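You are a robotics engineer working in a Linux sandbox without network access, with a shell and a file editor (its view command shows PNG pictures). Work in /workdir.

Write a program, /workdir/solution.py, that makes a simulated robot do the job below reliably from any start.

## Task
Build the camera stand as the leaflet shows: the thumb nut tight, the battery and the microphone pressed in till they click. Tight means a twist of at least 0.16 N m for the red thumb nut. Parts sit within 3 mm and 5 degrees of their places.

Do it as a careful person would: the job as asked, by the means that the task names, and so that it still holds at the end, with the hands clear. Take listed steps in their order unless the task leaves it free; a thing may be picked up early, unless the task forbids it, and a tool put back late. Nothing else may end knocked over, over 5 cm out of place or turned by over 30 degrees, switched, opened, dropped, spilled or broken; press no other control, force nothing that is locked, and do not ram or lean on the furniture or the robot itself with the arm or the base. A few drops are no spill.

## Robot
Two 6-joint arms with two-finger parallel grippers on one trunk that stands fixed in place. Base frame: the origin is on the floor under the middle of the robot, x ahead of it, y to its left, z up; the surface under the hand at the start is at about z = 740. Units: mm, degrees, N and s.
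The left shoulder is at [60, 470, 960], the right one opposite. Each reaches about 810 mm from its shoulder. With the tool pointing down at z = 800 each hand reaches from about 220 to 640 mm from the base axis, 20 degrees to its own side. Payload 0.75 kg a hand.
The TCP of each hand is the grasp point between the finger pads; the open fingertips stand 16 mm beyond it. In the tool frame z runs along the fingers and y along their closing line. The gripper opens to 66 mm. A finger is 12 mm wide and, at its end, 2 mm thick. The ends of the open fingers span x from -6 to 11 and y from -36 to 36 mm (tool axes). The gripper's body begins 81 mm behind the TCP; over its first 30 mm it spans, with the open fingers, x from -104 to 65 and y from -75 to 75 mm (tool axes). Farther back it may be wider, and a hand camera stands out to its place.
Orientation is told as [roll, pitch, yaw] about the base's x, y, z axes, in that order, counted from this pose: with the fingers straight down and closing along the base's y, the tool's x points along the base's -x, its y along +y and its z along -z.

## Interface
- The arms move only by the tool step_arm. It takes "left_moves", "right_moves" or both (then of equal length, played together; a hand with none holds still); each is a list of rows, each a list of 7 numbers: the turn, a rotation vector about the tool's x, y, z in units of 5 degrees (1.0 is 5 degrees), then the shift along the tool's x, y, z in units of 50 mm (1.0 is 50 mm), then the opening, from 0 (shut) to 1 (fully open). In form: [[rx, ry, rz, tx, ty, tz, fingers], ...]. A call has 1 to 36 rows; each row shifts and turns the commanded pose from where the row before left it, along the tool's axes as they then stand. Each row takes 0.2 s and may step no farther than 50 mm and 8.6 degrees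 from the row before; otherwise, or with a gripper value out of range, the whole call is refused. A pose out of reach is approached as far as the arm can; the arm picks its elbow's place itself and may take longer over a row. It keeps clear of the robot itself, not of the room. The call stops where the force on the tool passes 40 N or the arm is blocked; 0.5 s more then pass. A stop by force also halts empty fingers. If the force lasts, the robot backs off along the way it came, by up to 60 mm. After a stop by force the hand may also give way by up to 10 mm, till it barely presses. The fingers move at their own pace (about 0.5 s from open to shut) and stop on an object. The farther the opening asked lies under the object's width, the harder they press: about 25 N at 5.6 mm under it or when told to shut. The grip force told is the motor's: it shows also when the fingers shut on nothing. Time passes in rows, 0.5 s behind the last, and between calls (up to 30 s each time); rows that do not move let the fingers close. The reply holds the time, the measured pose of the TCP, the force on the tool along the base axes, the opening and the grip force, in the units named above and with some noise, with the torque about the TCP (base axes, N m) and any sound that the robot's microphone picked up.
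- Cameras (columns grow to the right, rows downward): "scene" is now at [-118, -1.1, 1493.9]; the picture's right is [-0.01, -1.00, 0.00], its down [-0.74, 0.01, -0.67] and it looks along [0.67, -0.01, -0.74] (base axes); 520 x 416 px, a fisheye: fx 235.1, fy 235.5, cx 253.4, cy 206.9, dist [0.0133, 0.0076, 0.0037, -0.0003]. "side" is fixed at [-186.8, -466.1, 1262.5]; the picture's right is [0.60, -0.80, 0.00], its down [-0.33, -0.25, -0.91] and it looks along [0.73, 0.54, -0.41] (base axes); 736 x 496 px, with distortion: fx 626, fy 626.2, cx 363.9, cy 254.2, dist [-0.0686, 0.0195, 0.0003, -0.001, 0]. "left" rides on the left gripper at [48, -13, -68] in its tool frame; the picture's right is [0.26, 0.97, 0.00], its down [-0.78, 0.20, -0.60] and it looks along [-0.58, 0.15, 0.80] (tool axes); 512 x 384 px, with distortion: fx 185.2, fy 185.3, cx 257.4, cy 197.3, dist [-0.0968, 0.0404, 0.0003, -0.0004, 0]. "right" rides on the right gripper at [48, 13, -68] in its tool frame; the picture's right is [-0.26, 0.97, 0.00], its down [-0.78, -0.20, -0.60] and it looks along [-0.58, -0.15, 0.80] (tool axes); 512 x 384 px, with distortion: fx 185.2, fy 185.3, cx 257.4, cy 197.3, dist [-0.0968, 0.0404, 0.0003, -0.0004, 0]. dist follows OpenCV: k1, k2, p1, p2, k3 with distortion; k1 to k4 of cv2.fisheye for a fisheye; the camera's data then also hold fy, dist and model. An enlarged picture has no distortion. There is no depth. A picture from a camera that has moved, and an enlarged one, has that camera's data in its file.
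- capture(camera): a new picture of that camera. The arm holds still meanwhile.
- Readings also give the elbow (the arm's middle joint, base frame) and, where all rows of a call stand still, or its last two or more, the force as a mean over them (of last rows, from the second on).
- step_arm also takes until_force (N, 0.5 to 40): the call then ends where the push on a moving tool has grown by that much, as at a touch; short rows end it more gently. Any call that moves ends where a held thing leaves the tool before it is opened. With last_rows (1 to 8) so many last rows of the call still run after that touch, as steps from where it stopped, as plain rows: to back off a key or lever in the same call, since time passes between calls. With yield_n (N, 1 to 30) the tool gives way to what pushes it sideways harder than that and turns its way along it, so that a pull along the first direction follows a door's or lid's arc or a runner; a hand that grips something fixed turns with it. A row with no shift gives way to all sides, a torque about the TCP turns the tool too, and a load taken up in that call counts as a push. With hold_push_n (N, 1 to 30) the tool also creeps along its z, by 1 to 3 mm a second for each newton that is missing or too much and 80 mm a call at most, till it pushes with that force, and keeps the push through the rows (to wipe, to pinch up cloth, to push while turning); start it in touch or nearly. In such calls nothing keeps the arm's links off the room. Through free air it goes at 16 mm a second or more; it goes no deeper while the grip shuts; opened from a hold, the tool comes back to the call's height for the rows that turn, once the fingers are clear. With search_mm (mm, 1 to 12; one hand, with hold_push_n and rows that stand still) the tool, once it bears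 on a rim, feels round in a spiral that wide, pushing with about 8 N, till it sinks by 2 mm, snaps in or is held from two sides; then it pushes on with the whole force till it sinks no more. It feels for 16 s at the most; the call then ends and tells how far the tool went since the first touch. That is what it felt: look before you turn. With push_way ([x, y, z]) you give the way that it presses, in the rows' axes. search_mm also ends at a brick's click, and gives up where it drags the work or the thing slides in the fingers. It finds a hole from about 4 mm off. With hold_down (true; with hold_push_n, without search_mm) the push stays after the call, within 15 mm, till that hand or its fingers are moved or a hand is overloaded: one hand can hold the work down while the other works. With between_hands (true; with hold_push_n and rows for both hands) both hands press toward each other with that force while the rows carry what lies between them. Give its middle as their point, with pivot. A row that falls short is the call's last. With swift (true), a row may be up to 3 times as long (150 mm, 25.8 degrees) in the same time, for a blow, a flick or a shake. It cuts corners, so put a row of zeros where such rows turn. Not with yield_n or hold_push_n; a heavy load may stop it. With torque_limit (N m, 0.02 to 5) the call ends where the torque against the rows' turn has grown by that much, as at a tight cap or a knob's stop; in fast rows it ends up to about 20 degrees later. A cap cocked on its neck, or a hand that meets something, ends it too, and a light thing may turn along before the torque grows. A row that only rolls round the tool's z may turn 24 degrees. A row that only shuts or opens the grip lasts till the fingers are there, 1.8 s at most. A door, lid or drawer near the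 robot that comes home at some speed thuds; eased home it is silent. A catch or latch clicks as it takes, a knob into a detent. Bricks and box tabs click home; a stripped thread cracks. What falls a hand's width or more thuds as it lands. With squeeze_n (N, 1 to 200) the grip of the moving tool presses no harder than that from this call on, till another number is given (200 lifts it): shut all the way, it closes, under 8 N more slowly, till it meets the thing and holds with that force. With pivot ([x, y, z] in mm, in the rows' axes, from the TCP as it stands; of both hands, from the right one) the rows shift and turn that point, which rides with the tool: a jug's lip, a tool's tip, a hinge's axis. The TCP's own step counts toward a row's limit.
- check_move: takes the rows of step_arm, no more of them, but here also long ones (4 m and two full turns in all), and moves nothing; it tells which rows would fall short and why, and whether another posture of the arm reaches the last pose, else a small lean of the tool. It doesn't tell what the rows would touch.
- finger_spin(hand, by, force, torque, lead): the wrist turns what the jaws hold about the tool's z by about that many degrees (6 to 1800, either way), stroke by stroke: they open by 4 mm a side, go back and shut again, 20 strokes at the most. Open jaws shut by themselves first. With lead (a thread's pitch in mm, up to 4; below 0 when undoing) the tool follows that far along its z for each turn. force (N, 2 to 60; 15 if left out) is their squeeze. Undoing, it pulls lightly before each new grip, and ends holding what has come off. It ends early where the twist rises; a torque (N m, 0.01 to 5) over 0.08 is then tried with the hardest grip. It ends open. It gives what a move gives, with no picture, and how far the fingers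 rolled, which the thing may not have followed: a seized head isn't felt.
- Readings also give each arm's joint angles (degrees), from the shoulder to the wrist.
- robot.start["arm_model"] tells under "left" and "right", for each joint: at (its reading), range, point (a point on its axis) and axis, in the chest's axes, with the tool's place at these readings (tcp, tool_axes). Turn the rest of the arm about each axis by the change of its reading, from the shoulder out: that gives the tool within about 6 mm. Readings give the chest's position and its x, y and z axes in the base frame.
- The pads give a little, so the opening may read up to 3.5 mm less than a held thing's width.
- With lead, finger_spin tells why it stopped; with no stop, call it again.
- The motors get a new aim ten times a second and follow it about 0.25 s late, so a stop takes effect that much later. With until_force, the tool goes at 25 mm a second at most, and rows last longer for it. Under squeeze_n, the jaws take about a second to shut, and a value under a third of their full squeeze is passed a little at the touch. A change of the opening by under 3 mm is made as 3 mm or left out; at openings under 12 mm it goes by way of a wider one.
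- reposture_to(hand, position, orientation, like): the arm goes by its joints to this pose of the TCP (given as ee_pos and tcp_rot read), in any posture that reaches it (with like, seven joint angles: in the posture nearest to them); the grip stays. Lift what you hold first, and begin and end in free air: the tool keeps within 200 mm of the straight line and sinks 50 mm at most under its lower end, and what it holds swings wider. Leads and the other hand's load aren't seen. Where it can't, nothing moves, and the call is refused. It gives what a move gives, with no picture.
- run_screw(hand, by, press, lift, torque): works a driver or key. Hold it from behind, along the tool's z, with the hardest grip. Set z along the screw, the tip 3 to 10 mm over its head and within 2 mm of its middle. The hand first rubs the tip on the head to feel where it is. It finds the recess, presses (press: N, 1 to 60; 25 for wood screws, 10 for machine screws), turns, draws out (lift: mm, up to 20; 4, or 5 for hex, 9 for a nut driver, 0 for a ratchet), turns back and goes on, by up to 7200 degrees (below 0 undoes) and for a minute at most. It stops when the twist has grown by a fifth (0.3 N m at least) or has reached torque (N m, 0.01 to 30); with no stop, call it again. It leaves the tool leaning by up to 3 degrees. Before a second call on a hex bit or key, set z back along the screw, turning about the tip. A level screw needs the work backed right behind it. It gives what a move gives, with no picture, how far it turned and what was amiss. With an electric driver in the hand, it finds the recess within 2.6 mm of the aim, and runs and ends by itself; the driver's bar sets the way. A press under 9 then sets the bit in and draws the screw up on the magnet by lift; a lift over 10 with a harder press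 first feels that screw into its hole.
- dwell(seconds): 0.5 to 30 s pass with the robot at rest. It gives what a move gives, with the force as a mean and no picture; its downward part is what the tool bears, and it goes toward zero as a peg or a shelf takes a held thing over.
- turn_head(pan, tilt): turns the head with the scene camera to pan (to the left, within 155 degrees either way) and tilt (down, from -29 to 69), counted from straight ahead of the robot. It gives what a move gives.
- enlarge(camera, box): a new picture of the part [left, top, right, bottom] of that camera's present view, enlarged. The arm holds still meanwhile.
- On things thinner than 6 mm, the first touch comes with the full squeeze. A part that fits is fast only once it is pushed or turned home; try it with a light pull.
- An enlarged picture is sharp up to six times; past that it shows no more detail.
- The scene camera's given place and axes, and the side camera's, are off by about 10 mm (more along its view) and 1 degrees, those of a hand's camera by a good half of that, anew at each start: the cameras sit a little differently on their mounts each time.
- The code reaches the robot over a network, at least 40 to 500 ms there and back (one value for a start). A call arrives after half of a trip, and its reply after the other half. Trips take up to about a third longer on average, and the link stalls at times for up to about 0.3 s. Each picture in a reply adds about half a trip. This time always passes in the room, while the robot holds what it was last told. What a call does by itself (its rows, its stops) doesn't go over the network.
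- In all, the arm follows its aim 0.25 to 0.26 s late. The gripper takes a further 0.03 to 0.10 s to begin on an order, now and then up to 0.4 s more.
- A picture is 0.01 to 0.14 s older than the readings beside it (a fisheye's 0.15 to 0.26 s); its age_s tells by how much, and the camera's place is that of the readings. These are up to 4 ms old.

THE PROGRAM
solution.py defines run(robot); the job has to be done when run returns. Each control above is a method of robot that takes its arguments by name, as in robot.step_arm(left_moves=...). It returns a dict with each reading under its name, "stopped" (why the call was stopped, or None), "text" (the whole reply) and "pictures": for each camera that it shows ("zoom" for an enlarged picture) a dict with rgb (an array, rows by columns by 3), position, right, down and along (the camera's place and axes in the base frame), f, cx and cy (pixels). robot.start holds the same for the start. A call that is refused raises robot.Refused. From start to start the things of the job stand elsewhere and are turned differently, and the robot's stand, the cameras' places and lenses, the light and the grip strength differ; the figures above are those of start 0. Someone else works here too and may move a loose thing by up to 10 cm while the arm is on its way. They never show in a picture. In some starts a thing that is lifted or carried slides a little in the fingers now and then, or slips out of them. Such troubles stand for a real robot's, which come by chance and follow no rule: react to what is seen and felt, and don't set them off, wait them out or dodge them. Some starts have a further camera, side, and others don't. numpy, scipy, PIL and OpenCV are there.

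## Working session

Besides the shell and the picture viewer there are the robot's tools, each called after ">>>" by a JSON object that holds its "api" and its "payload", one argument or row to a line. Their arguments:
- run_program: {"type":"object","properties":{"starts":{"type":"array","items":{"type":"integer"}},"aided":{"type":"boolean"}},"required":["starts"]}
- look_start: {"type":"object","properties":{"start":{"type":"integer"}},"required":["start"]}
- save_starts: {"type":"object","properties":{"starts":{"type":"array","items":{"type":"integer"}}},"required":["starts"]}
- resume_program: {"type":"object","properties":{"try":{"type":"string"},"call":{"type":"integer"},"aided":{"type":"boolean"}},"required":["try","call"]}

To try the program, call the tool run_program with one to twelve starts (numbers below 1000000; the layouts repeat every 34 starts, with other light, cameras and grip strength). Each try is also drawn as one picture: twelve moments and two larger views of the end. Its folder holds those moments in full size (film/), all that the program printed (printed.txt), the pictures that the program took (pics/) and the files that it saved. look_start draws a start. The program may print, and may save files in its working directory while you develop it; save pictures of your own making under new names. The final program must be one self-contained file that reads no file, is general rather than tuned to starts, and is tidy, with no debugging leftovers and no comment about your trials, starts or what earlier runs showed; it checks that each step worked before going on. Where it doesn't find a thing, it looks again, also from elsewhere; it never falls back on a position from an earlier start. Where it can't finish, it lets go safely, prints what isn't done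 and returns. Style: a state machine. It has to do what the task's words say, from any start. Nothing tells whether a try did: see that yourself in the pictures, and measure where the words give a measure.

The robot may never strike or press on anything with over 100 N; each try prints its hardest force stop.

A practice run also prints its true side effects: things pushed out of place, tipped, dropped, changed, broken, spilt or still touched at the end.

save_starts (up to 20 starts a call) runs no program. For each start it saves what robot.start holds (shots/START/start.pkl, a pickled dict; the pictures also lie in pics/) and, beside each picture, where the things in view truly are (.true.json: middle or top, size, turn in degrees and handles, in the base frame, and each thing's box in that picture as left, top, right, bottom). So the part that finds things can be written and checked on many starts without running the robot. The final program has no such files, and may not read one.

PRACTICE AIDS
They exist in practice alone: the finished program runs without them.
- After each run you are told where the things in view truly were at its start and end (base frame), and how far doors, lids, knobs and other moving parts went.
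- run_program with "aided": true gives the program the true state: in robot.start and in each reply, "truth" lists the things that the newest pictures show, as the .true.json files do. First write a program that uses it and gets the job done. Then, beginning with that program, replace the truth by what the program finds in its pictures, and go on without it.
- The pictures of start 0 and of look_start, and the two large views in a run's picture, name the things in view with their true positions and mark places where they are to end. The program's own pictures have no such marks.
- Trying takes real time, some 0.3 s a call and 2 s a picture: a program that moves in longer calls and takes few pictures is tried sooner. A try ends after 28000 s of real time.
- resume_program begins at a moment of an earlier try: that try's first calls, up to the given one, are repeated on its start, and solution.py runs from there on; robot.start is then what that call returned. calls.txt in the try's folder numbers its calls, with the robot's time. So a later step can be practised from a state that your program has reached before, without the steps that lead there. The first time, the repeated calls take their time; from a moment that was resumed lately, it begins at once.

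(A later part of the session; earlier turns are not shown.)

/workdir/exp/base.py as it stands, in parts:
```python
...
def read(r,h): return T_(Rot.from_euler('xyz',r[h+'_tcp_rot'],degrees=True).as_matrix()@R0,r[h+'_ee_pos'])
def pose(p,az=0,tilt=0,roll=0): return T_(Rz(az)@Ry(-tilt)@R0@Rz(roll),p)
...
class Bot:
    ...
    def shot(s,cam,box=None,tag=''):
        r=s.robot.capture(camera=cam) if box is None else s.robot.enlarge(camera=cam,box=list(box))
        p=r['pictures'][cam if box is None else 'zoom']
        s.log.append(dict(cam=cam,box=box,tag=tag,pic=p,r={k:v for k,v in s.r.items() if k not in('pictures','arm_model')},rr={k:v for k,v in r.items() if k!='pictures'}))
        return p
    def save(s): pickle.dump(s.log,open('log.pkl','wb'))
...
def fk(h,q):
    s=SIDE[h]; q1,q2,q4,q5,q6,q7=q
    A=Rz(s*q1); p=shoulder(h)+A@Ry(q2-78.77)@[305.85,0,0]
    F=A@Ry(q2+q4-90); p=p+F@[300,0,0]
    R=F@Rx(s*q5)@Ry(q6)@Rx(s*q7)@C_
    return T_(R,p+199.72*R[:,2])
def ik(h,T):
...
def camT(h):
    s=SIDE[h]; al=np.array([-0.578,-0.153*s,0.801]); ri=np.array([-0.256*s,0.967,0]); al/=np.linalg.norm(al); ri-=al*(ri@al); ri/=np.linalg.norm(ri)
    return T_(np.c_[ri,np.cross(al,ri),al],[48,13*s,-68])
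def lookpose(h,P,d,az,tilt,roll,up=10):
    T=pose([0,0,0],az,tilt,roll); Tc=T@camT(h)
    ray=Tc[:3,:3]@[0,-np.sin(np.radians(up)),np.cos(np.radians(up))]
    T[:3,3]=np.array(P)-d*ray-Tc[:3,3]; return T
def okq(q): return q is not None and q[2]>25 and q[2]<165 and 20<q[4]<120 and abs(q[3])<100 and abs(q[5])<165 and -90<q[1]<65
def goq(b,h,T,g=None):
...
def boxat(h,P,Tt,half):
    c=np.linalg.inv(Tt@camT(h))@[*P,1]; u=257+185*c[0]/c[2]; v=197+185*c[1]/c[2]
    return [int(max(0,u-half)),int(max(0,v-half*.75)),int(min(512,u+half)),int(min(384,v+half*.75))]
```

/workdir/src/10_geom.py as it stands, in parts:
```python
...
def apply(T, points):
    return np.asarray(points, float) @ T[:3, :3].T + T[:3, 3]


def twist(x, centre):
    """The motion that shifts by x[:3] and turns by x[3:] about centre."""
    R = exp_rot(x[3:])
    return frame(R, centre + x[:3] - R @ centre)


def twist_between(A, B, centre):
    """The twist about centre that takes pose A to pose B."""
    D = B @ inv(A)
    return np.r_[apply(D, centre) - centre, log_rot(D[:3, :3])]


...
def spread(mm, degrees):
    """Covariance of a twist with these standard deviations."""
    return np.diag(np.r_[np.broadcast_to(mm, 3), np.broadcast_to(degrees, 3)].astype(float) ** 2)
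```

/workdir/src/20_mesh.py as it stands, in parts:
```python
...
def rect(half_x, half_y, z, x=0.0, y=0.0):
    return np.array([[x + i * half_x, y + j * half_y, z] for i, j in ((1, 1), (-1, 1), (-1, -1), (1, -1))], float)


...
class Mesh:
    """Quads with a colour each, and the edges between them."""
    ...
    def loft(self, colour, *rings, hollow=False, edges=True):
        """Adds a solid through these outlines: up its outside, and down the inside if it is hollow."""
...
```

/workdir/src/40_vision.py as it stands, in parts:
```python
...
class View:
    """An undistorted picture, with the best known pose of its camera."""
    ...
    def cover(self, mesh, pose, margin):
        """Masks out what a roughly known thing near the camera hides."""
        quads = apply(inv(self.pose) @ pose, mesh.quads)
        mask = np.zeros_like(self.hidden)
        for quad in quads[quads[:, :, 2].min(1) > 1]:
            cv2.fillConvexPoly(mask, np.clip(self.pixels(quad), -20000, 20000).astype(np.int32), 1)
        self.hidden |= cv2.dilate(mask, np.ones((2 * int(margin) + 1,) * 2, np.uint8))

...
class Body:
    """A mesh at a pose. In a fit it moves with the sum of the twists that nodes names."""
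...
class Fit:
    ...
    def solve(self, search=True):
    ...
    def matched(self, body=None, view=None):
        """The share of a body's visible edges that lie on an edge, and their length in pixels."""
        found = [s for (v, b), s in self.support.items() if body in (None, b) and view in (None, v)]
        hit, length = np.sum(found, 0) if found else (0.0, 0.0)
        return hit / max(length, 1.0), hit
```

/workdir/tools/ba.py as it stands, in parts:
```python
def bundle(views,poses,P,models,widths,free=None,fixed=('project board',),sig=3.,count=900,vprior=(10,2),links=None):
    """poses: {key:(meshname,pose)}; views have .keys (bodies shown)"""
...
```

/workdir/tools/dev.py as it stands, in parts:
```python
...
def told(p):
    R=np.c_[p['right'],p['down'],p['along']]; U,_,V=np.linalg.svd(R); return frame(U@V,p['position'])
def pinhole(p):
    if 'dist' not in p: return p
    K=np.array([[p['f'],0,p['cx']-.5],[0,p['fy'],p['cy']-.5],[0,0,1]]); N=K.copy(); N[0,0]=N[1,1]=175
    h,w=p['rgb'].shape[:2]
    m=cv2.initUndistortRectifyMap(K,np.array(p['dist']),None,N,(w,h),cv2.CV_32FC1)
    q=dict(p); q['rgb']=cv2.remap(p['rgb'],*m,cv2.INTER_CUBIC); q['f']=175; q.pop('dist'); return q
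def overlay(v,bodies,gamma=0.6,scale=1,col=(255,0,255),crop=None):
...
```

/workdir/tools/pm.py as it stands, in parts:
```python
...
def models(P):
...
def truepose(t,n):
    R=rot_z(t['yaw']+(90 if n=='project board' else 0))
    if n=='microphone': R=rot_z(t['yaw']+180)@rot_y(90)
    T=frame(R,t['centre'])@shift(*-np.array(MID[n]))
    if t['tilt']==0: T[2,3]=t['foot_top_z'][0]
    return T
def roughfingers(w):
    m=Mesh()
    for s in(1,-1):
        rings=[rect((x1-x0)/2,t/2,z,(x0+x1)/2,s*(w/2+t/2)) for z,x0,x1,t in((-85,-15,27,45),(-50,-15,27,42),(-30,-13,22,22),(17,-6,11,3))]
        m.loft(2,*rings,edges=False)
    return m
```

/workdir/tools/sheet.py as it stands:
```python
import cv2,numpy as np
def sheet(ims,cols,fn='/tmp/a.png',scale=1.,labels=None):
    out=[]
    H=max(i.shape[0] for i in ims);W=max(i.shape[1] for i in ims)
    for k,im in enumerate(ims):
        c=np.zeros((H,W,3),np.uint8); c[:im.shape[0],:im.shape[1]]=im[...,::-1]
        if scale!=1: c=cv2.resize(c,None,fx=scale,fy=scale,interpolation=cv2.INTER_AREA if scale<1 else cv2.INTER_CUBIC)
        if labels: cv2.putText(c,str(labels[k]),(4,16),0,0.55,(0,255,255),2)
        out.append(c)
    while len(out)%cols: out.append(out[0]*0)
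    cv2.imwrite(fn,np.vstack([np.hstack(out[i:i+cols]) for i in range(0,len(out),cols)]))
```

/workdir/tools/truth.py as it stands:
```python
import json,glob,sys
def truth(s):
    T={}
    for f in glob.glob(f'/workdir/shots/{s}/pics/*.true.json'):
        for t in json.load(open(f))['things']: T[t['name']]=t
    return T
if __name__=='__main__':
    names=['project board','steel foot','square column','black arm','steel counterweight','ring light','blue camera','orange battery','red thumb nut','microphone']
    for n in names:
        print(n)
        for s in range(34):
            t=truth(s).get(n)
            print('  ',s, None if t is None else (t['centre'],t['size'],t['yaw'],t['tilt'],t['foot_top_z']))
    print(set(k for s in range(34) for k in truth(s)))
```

View /tmp/a.png

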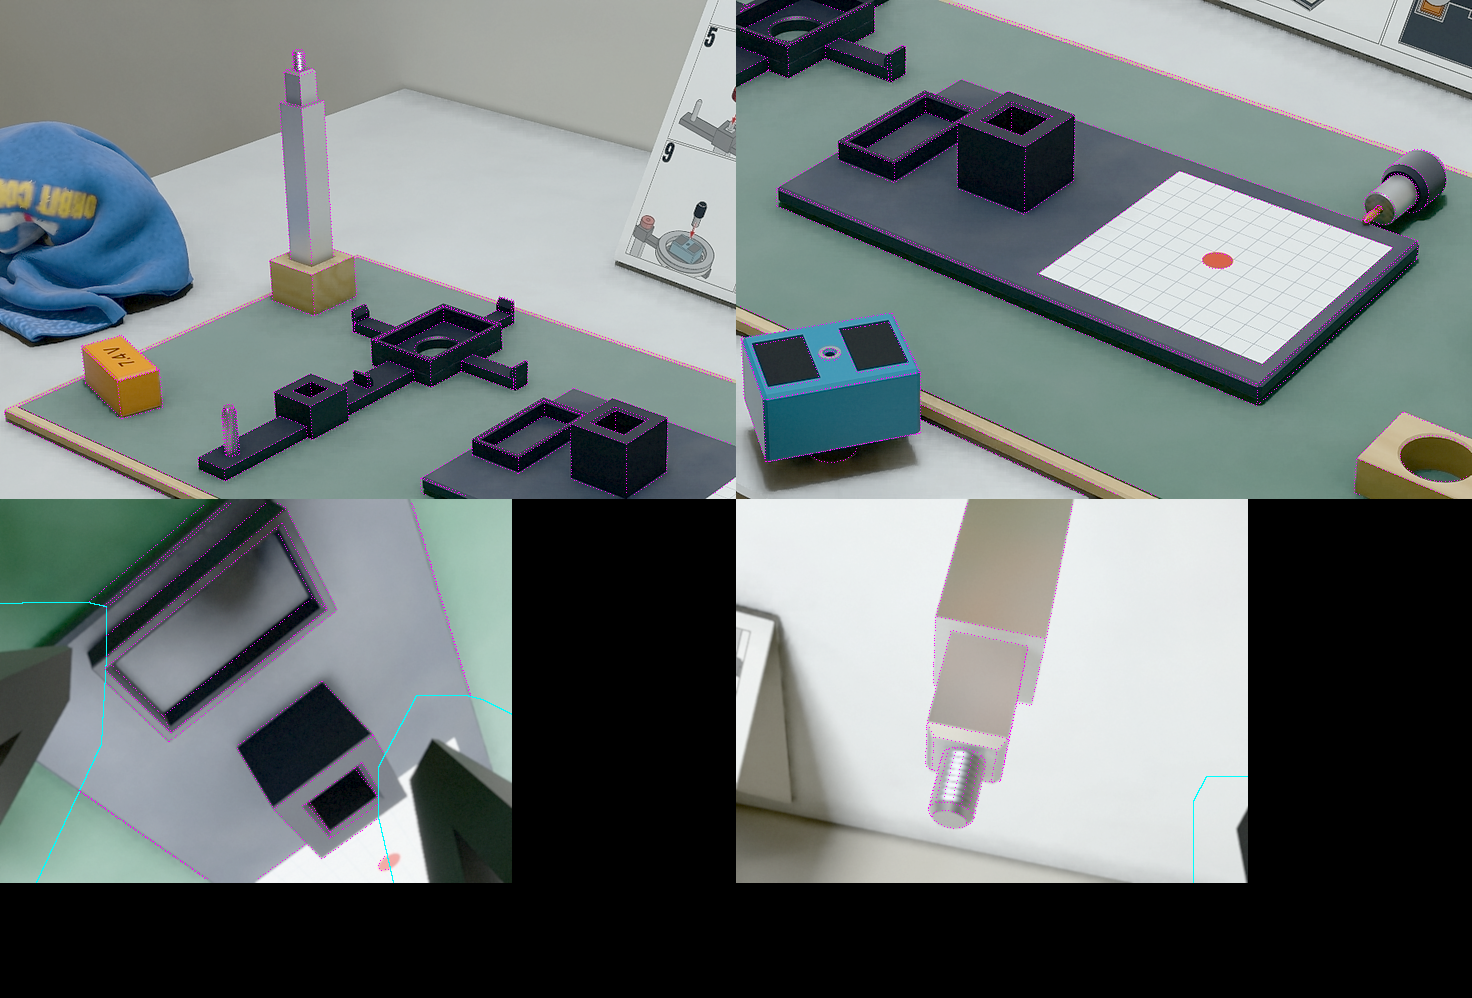

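```bash
cd /workdir; cat > /tmp/am.py <<'E'
exec(open('/workdir/tools/dev.py').read())
from scipy.optimize import least_squares
ns={}; exec(open('/workdir/exp/base.py').read(),ns); fk,ik,camT=ns['fk'],ns['ik'],ns['camT']
L=pickle.load(open('/workdir/runs/005_start0/log.pkl','rb')); P,poses,VP=pickle.load(open('/workdir/exp/ba1.pkl','rb'))
def grav(h,q):
    def U(q):
        T=fk(h,q); W=T[:3,3]-200*T[:3,2]; e=305.85*np.sin(np.radians(78.77-q[1]))
        return (0.8*e*.6+1.0*(e+W[2]-960)/2+0.9*(apply(T,[-8,0,-110])[2]-960))*9.81e-3
    return np.array([(U(q+np.eye(6)[j]*.01)-U(q))/np.radians(.01) for j in range(6)])
for h in('left','right'):
    D=[(ik(h,told(l['pic'])@inv(camT(h))),VP[i],i) for i,l in enumerate(L) if l['cam']==h and not l['box']]
    G=np.array([grav(h,q) for q,_,_ in D]); print(G.mean(0),G.std(0))
    for mode in range(4):
        def res(x,prior=True):
            r=[]
            for (q,C,i),g in zip(D,G):
                dq=x[:6]-(mode>0)*x[12:18]*g
                T=fk(h,q+dq)
                if mode>2:
                    a=np.radians(q); T=fk(h,q+dq+x[24:30]*np.sin(a)+x[30:36]*np.cos(a))
                if mode>1: T=twist(x[18:24],ns['shoulder'](h))@T
                c=T[:3,3]; T=T@camT(h); T=twist(np.r_[T[:3,:3]@x[6:9],T[:3,:3]@x[9:12]],T[:3,3])@T
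                r.append(twist_between(T,C,c))
            r=np.array(r)
            if not prior: return r
            return np.r_[(r*[1,1,1,4,4,4]).ravel(),x/np.r_[[5]*6,[4]*3,[.6]*3,[1]*6,[5]*3,[1]*3,[1]*12]]
        s=least_squares(res,np.zeros(36),loss='soft_l1'); r=res(s.x,False)
        print(h,mode,'rms',r.std(0)); 
        if mode in(1,3): print(s.x.reshape(6,6))
    if h=='left':
        for (q,C,i),rr,g in list(zip(D,r,G))[:14]: print(i,q.round(),rr)
E
python3 /tmp/am.py
cat > exp/e3.py <<'E'
def run(robot):
    b=Bot(robot); TR={t['name']:t for t in robot.start['truth']}
    def view(h,P,d,az,tilt,roll,size,tag,safe=1000):
        T=lookpose(h,P,d,az,tilt,roll); q=ik(h,T)
        if not okq(q) or T[2,3]<790: print('skip',tag,az,tilt,roll,q,T[:3,3]); return
        goq(b,h,T); b.shot(h,[0,0,512,384],tag)
        if size: b.shot(h,boxat(h,P,T,185*size/d),tag)
    def zoom(cam,P,size,tag):
        p=robot.start['pictures'][cam] if cam=='side' else scene
        c=np.array([p['right'],p['down'],p['along']])@(np.array(P)-p['position']); r=np.hypot(c[0],c[1])
        k=p['f']/c[2] if cam=='side' else p['f']*np.arctan2(r,c[2])/r
        u,v=p['cx']+k*c[0],p['cy']+k*c[1]; s=size*k
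        b.shot(cam,[int(u-s),int(v-s*.7),int(u+s),int(v+s*.7)],tag)
    robot.turn_head(pan=0,tilt=45); scene=b.shot('scene')
    goq(b,'left',pose([300,500,1030])); goq(b,'right',pose([300,-500,1030]))
    zoom('side',[470,100,760],300,'sidecal'); zoom('scene',[470,100,760],350,'scenecal')
    h='left'
    for roll in (-90,-45,0,45,90,135):
        T=pose([400,230,840],-35,0,roll); goq(b,h,T,0.6); b.shot(h,[0,0,512,384],'own'); zoom('side',[400,230,900],190,'grip'); zoom('scene',[400,230,900],170,'grip')
    goq(b,'left',pose([300,500,1030]),1)
    h='right'
    for n in('blue camera','red thumb nut','microphone'):
        P=TR[n]['centre']; az=np.degrees(np.arctan2(P[1]+470,P[0]-60))
        for t,ro in((10,0),(0,90),(0,-90),(20,140)): view(h,P,150,az,t,ro,55,n)
    goq(b,h,pose([420,-150,880],45,-10))
    for g in (1,0.6,0.3,0):
        b.r=robot.step_arm(right_moves=[[0,0,0,0,0,0,g]]*5); b.shot(h,[156,110,356,260],'fing')
    b.save()
E
cat exp/base.py exp/e3.py > solution.py
```

```text
[-0.   -9.02 -3.93 -0.06 -0.13 -0.  ] [0.   1.37 0.39 0.13 0.18 0.02]
left 0 rms [0.69 0.78 0.65 0.17 0.31 0.13]
left 1 rms [0.69 0.81 0.51 0.19 0.29 0.12]
[[-1.17  0.39  0.18  2.44  1.34 -0.08]
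 [ 2.19  0.16 -1.97 -0.01 -0.19 -0.19]
 [-0.   -0.01 -0.18 -0.18  0.4  -0.01]
 [ 0.    0.    0.    0.    0.    0.  ]
 [ 0.    0.    0.    0.    0.    0.  ]
 [ 0.    0.    0.    0.    0.    0.  ]]
left 2 rms [0.79 0.47 0.51 0.11 0.25 0.07]
left 3 rms [0.72 0.43 0.48 0.11 0.25 0.07]
[[-0.45  0.28  0.36  2.4   1.11  0.45]
 [ 2.08 -0.78 -0.69 -0.06 -0.24 -0.24]
 [ 0.   -0.09 -0.01  0.    0.11 -0.12]
 [ 4.79  1.91  0.79 -0.17 -0.04  0.02]
 [-0.07  0.87 -0.03  0.06  0.13  0.01]
 [-0.23 -0.04 -0.13 -0.16  0.04 -0.  ]]
0 [  63.   22.  103.  -76.   23. -159.] [-0.08  0.73 -0.72 -0.02 -0.03 -0.08]
1 [  39.   45.   52.    3.   65. -108.] [ 1.98 -0.05  1.33  0.33  0.72  0.01]
2 [48. 49. 45.  4. 70. 76.] [-0.19 -0.01 -0.5   0.05 -0.11 -0.01]
3 [55. 48. 40. -5. 87. 42.] [-0.34 -0.57 -0.38  0.01 -0.08  0.11]
4 [ 61.  36.  73. -21.  59.  55.] [ 0.66  0.06  0.14 -0.05  0.31  0.01]
5 [ 59.  29.  99. -64.  37. -16.] [-0.17 -1.07 -0.89 -0.04 -0.07  0.05]
6 [  67.   40.   80.  -66.   44. -157.] [ 0.17 -0.06  0.06 -0.02 -0.06 -0.02]
7 [ 53.  19. 120. -97.  23.  21.] [ 0.31  0.5   0.54 -0.01  0.1  -0.05]
8 [ 43.  48.  49.   0.  72. -58.] [ 0.37 -0.2   0.17  0.02  0.18 -0.13]
9 [ 44.  22. 101.  20.  30.   1.] [ 0.55 -0.53  0.23  0.06  0.35  0.09]
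10 [ 43.  39.  59.  -6.  65. -89.] [-0.8   0.5   0.9   0.09 -0.22 -0.05]
11 [52. 49. 49. -8. 73. 27.] [ 0.11  0.3  -0.21 -0.05 -0.01  0.06]
12 [ 43.  36.  73.   1.  55. -51.] [-0.62 -0.17 -0.09  0.06 -0.07  0.02]
13 [51. 50. 39.  0. 81. 57.] [ 0.48 -0.75 -0.16  0.12  0.03  0.08]
[ 0.   -9.17 -4.02  0.02 -0.21  0.  ] [0.   1.28 0.34 0.05 0.14 0.02]
right 0 rms [1.62 0.69 0.75 0.19 0.23 0.2 ]
right 1 rms [1.43 0.56 0.86 0.18 0.26 0.2 ]
[[-1.32 -1.1  -0.05  3.57 -0.09  1.78]
 [ 3.78 -4.06  2.14  0.28  0.01 -0.03]
 [-0.    0.01  0.23 -0.03 -0.07 -0.2 ]
 [ 0.    0.    0.    0.    0.    0.  ]
 [ 0.    0.    0.    0.    0.    0.  ]
 [ 0.    0.    0.    0.    0.    0.  ]]
right 2 rms [0.79 0.42 0.2  0.1  0.22 0.08]
right 3 rms [0.75 0.39 0.18 0.09 0.21 0.09]
[[-0.91  0.44 -0.54  2.97  0.3   2.43]
 [ 3.96 -2.52 -0.07  0.38  0.01 -0.02]
 [ 0.   -0.06 -0.01 -0.09  0.01  0.  ]
 [-0.4  -5.35 -2.17  0.37  0.15 -0.04]
 [ 0.22  0.29  0.16 -0.04 -0.1  -0.03]
 [-0.03 -0.12  0.1   0.11 -0.08 -0.05]]
```

>>> {"api": "run_program", "payload": {
  "starts": [3],
  "aided": true
}}

```text
start 3: the program ran to its end; ended at 241 s after 101 calls; force stops 0; side effects: none; picture: runs/006_start3/film.png
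truly, at the start (base frame, mm): square column middle [548.0, 472.0, 836.0], turned -90.0 degrees; black arm middle [471.0, 345.0, 767.0], turned 0.0 degrees; steel counterweight middle [527.0, -310.0, 752.0], turned 17.0 degrees; ring light middle [535.0, -115.0, 758.0], turned -90.0 degrees; blue camera middle [269.0, -106.0, 761.0], turned 82.0 degrees; orange battery middle [350.0, 459.0, 762.0], turned -116.0 degrees; red thumb nut middle [352.0, -204.0, 756.0], turned -89.0 degrees; microphone middle [657.0, -209.0, 752.0], turned 74.0 degrees; steel foot middle [468.0, 113.0, 771.0], turned -90.0 degrees; project board middle [473.0, 110.0, 759.0], turned -90.0 degrees
truly, at the end (base frame, mm): square column middle [548.0, 472.0, 836.0], turned -90.0 degrees; black arm middle [471.0, 345.0, 767.0], turned 0.0 degrees; steel counterweight middle [527.0, -310.0, 752.0], turned 17.0 degrees; ring light middle [482.0, -96.0, 758.0], turned -90.0 degrees; blue camera middle [269.0, -106.0, 761.0], turned 82.0 degrees; orange battery middle [350.0, 459.0, 762.0], turned -116.0 degrees; red thumb nut middle [352.0, -204.0, 756.0], turned -90.0 degrees; microphone middle [657.0, -209.0, 752.0], turned 74.0 degrees; project board middle [473.0, 110.0, 759.0], turned -90.0 degrees; steel foot middle [468.0, 113.0, 771.0], turned -90.0 degrees
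skip microphone 23.614272068071642 0 90 None [ 654.00485609 -191.49019379  817.9591727 ]
skip microphone 23.614272068071642 0 -90 None [ 659.99514391 -226.50980621  817.9591727 ]
```

```bash
cd /workdir
python3 - <<'E'
import pickle,sys; sys.path.insert(0,'/workdir/tools')
from sheet import *
L=pickle.load(open('/workdir/runs/006_start3/log.pkl','rb'))
print([(i,l['tag']) for i,l in enumerate(L)])
z=[4,7,10,13,16,19]
sheet([(255*(L[i]['pic']['rgb'][:,110:-110]/255.)**0.55).astype(np.uint8) for i in z],3,labels=z)
z=[22,24,26,28,30,32,38,41,44]
sheet([(255*(L[i]['pic']['rgb']/255.)**0.7).astype(np.uint8) for i in z],3,'/tmp/b.png',labels=z,scale=.8)
E
```

```text
[(0, ''), (1, 'sidecal'), (2, 'scenecal'), (3, 'own'), (4, 'grip'), (5, 'grip'), (6, 'own'), (7, 'grip'), (8, 'grip'), (9, 'own'), (10, 'grip'), (11, 'grip'), (12, 'own'), (13, 'grip'), (14, 'grip'), (15, 'own'), (16, 'grip'), (17, 'grip'), (18, 'own'), (19, 'grip'), (20, 'grip'), (21, 'blue camera'), (22, 'blue camera'), (23, 'blue camera'), (24, 'blue camera'), (25, 'blue camera'), (26, 'blue camera'), (27, 'blue camera'), (28, 'blue camera'), (29, 'red thumb nut'), (30, 'red thumb nut'), (31, 'red thumb nut'), (32, 'red thumb nut'), (33, 'red thumb nut'), (34, 'red thumb nut'), (35, 'red thumb nut'), (36, 'red thumb nut'), (37, 'microphone'), (38, 'microphone'), (39, 'microphone'), (40, 'microphone'), (41, 'fing'), (42, 'fing'), (43, 'fing'), (44, 'fing')]
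```

View /tmp/a.png

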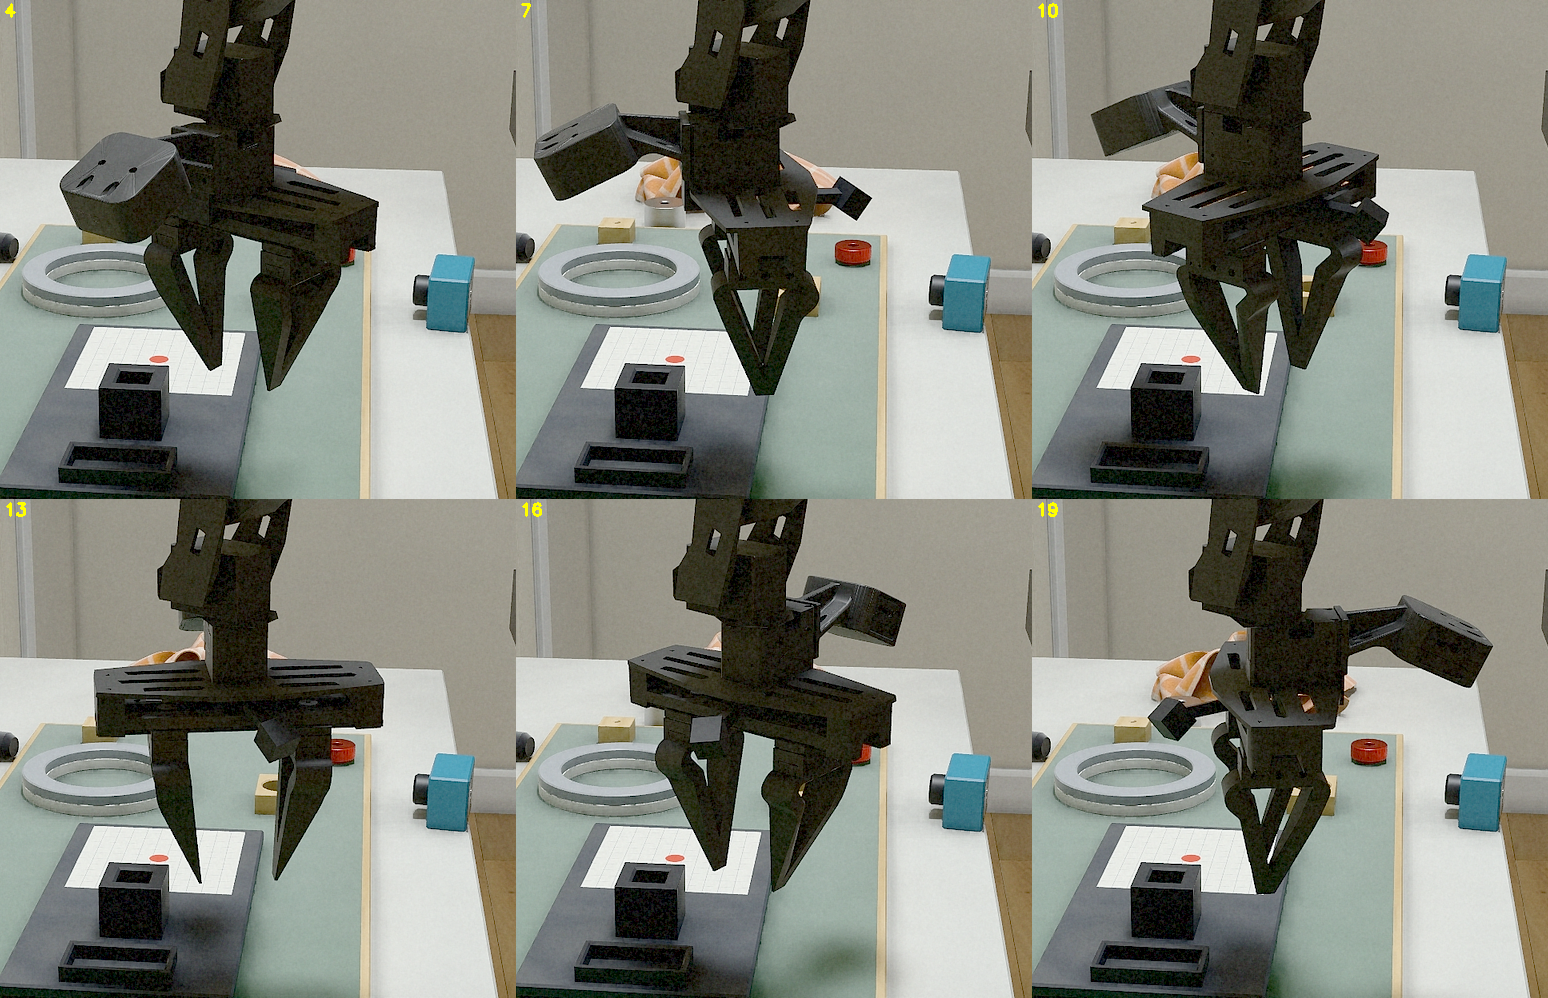

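View /tmp/b.png

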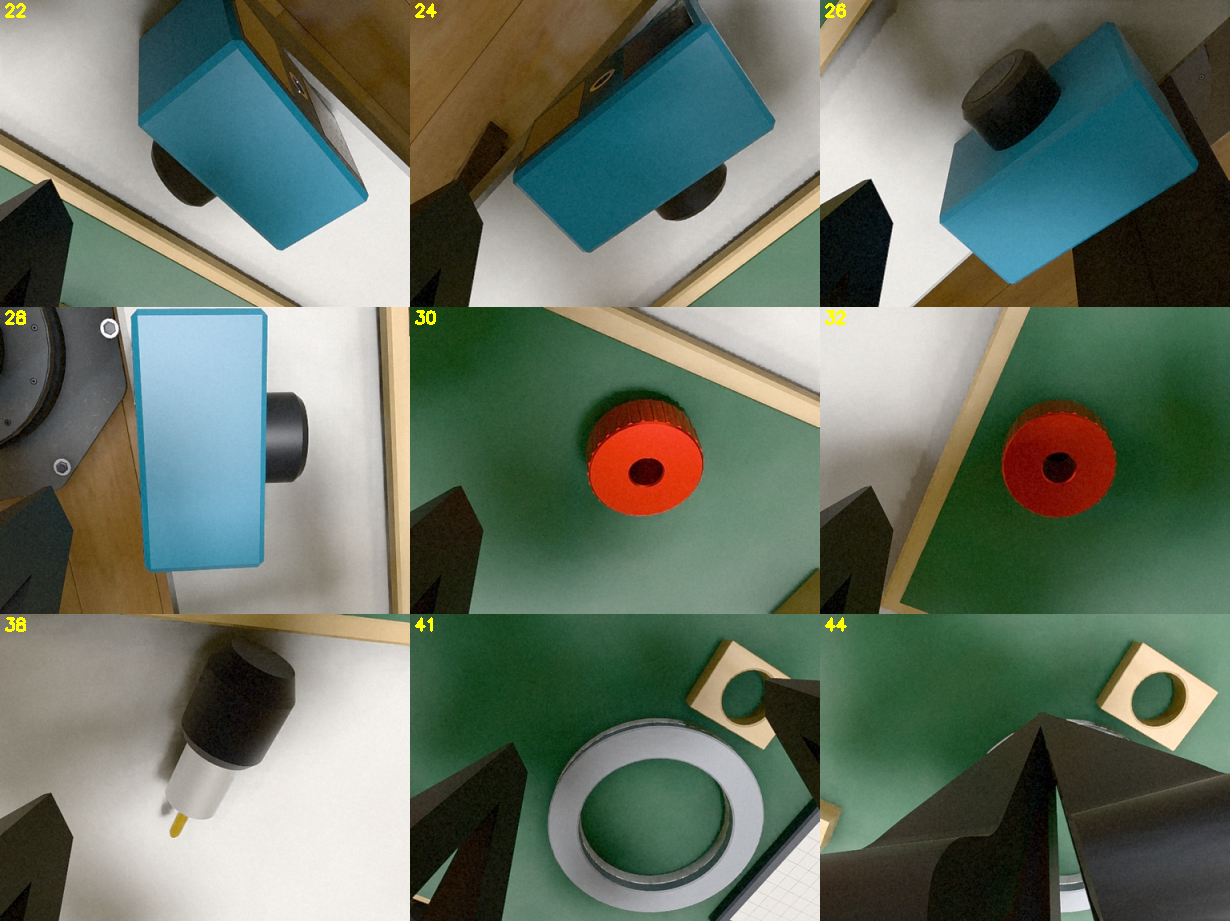

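```bash
cd /workdir; cat > tools/gm.py <<'E'
G0=dict(t_z=16,t_x0=-4,t_x1=8,t_i=0,t_o=2,m_z=-36,m_x0=-18,m_x1=23,m_i=4,m_o=20)
def fingers(G,w):
    m=Mesh()
    for s in(1,-1):
        def r(x0,x1,i,o,z): return rect((x1-x0)/2,(o-i)/2,z,(x0+x1)/2,s*(w/2+(i+o)/2))
        m.loft(2,r(*[G['m_'+k] for k in('x0','x1','i','o','z')]),r(*[G['t_'+k] for k in('x0','x1','i','o','z')]))
    return m
def body(w):
    m=Mesh()
    for s in(1,-1):
        def r(x0,x1,i,o,z): return rect((x1-x0)/2,(o-i)/2,z,(x0+x1)/2,s*(w/2+(i+o)/2))
        m.loft(2,r(-18,20,6,26,-81),r(-24,29,6,27,-50),r(-18,23,4,20,-36))
    m.box(2,-26,30,-75,75,-105,-78).box(2,-34,20,-18,18,-150,-105).box(2,-106,-34,-22,22,-148,-102).box(2,30,68,-26,0,-92,-64)
    return m
E
cat > /tmp/g1.py <<'E'
exec(open('/workdir/tools/dev.py').read()); exec(open('/workdir/tools/pm.py').read()); exec(open('/workdir/tools/gm.py').read())
ns={}; exec(open('/workdir/exp/base.py').read(),ns); camT=ns['camT']
L=pickle.load(open('/workdir/runs/006_start3/log.pkl','rb')); TR=truth(3); P=pickle.load(open('/workdir/exp/ba1.pkl','rb'))[0]; M=models(P)
B=[Body(M[n],truepose(TR[n],n)) for n in ('project board','black arm','square column','orange battery')]
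def fitv(i,s,cover=None,pose=None):
    p=L[i]['pic']; v=View(p,told(p) if pose is None else pose,('c',))
    if cover is not None: v.cover(roughfingers(cover),v.pose@inv(camT(L[i]['cam'])),v.f/14)
    for k in(1,.4): f=Fit([v],B,{'c':spread(s[0]*k,s[1]*k)},v.pose[:3,3]).solve()
    print(i,twist_between(told(p),v.pose,v.pose[:3,3]),np.round(f.matched(),2)); return v
side=fitv(1,(8,1)).pose; scene=fitv(2,(8,1)).pose
ims=[]; data=[]
for i in range(3,21,3):
    v=fitv(i,(8,3),40); T=v.pose@inv(camT('left')); data.append((v.pose,T))
    s=View(L[i+1]['pic'],side); ims.append(overlay(s,[Body(fingers(G0,40),T),Body(body(40),T)],.5)[:,110:-110])
pickle.dump((side,scene,data),open('/tmp/g1.pkl','wb'))
sheet(ims,3)
E
python3 /tmp/g1.py
```

```text
1 [-4.74 -9.    1.65  0.26 -0.07 -0.52] [   0.83 7872.41]
2 [-18.67   0.96  -3.37  -0.61  -0.22   0.65] [   0.9  6625.72]
3 [-2.52  5.83 -0.8  -1.11  0.42  0.43] [   0.82 2620.05]
6 [ 2.77  3.92 -1.77 -0.45  0.42  0.65] [   0.82 2786.61]
9 [ 4.06  1.34 -2.91 -0.54 -0.25  0.61] [   0.82 2584.94]
12 [ 3.8  -2.26 -3.3  -0.83 -0.51  0.37] [   0.75 2369.3 ]
15 [ 0.72 -5.23 -1.44 -0.93 -0.49  0.34] [   0.73 2251.07]
18 [-3.62 -5.08 -2.06 -1.37 -0.33  0.62] [   0.8  3423.51]
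```

View /tmp/a.png

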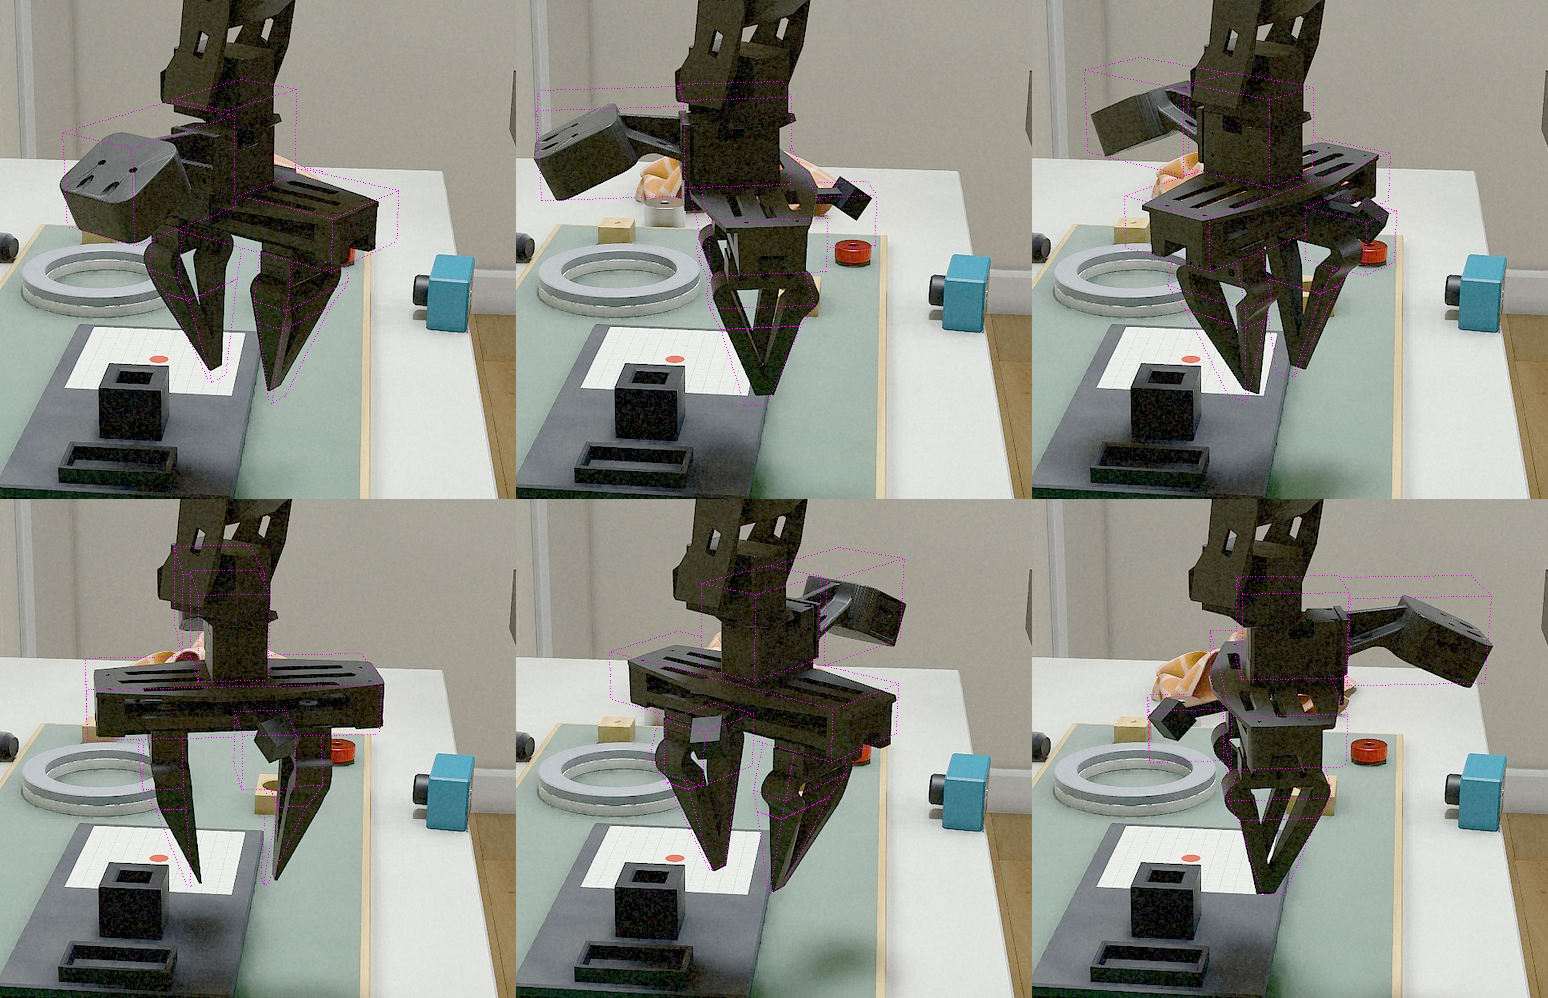

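```bash
cd /workdir; cat > /tmp/g2.py <<'E'
exec(open('/workdir/tools/dev.py').read()); exec(open('/workdir/tools/pm.py').read()); exec(open('/workdir/tools/gm.py').read()); exec(open('/workdir/tools/ba.py').read())
ns={}; exec(open('/workdir/exp/base.py').read(),ns); camT=ns['camT']
L=pickle.load(open('/workdir/runs/006_start3/log.pkl','rb')); side,scene,data=pickle.load(open('/tmp/g1.pkl','rb'))
G=dict(G0); G.update(t_x0=-2,t_x1=7,m_x0=-21,m_x1=26,m_z=-36,m_o=19)
def mods(G): return {w:fingers(G,w) for w in(66,40,20,0)}
poses={w:(w,np.eye(4)) for w in(66,40,20,0)}
V=[]
def add(p,pose,w,s,**k):
    v=View(p,pose,('c',)); v.keys=[w]; v.__dict__.update(k)
    f=Fit([v],[Body(fingers(G,w),np.eye(4))],{'c':spread(*s)},np.zeros(3)).solve(); V.append(v); return v
for k,(C,T) in enumerate(data):
    i=3+3*k; add(L[i+1]['pic'],inv(T)@side,40,(4,.5)); add(L[i+2]['pic'],inv(T)@scene,40,(4,.5))
for i in(3,6,9,12): add(L[i]['pic'],camT('left'),40,(4,.5))
for i,w in zip(range(41,45),(66,40,20,0)): add(L[i]['pic'],camT('right'),w,(4,.5))
n0=len(V)
for s in range(34):
    d=pickle.load(open(f'/workdir/shots/{s}/start.pkl','rb'))
    for h in('left','right'): add(pinhole(d['pictures'][h]),camT(h),66,(4,.5),h=h)
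free=['t_x0','t_x1','t_o','m_x0','m_x1','m_i','m_o','t_i']
for it in range(3):
    G=bundle(V,poses,G,mods,[3,2,1.5,1,1],free=free,fixed=list(poses),count=300,vprior=(1,.1))
    for v in V[n0:]:
        v.pose=camT(v.h); Fit([v],[Body(fingers(G,66),np.eye(4))],{'c':spread(4,.5)},v.pose[:3,3]).solve()
for h in('left','right'):
    X=np.array([twist_between(camT(h),v.pose,camT(h)[:3,3]) for v in V[n0:] if v.h==h]); print(h,X.mean(0),X.std(0),np.abs(X).max(0))
for v in V[12:20]: print(twist_between(camT('left' if v.keys==[40] and v in V[12:16] else 'right'),v.pose,v.pose[:3,3]))
ims=[overlay(V[i],[Body(fingers(G,V[i].keys[0]),np.eye(4))],.5) for i in(2,6,12,16,17,19)]
ims[0]=cv2.resize(ims[0][210:402,240:496],None,fx=2,fy=2);ims[1]=cv2.resize(ims[1][210:402,210:466],None,fx=2,fy=2)
sheet(ims,3)
E
python3 /tmp/g2.py
```

```text
rms 0.9665323245528316
t_x0=-2.72, t_x1=7.56, t_i=-0.28, t_o=-0.39, m_x0=-20.11, m_x1=25.81, m_i=4.08, m_o=19.15
rms 0.9471997871085263
t_x0=-2.64, t_x1=7.83, t_i=-0.40, t_o=-0.69, m_x0=-20.02, m_x1=25.59, m_i=4.20, m_o=19.33
rms 0.9375615867789
t_x0=-2.34, t_x1=8.11, t_i=-0.51, t_o=-0.76, m_x0=-19.99, m_x1=25.45, m_i=4.26, m_o=19.24
left [-0.54 -0.21 -0.32  0.18 -0.43 -0.36] [3.66 4.31 7.01 0.4  0.48 0.66] [ 7.65 14.2  13.87  1.12  1.43  1.83]
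right [ 0.74  0.32  0.99 -0.18 -0.39  0.48] [3.8  4.13 6.17 0.34 0.5  0.61] [12.95 11.83 14.39  0.78  1.32  1.63]
[-5.47  5.66 16.59 -0.23  0.3   0.13]
[  0.85   7.46 -11.26  -0.01   0.12   0.11]
[-5.69  5.82 16.46 -0.35  0.4   0.36]
[-5.73  5.13 16.14 -0.14  0.74 -0.34]
[-2.68 -5.75 -1.27  0.37  0.51  0.38]
[-3.37 -6.22 -0.91  0.17  0.51  0.19]
[-3.16 -6.55  0.78 -0.05 -0.22  0.27]
[-0.49 -8.49  6.73 -1.38 -1.24 -0.71]
```

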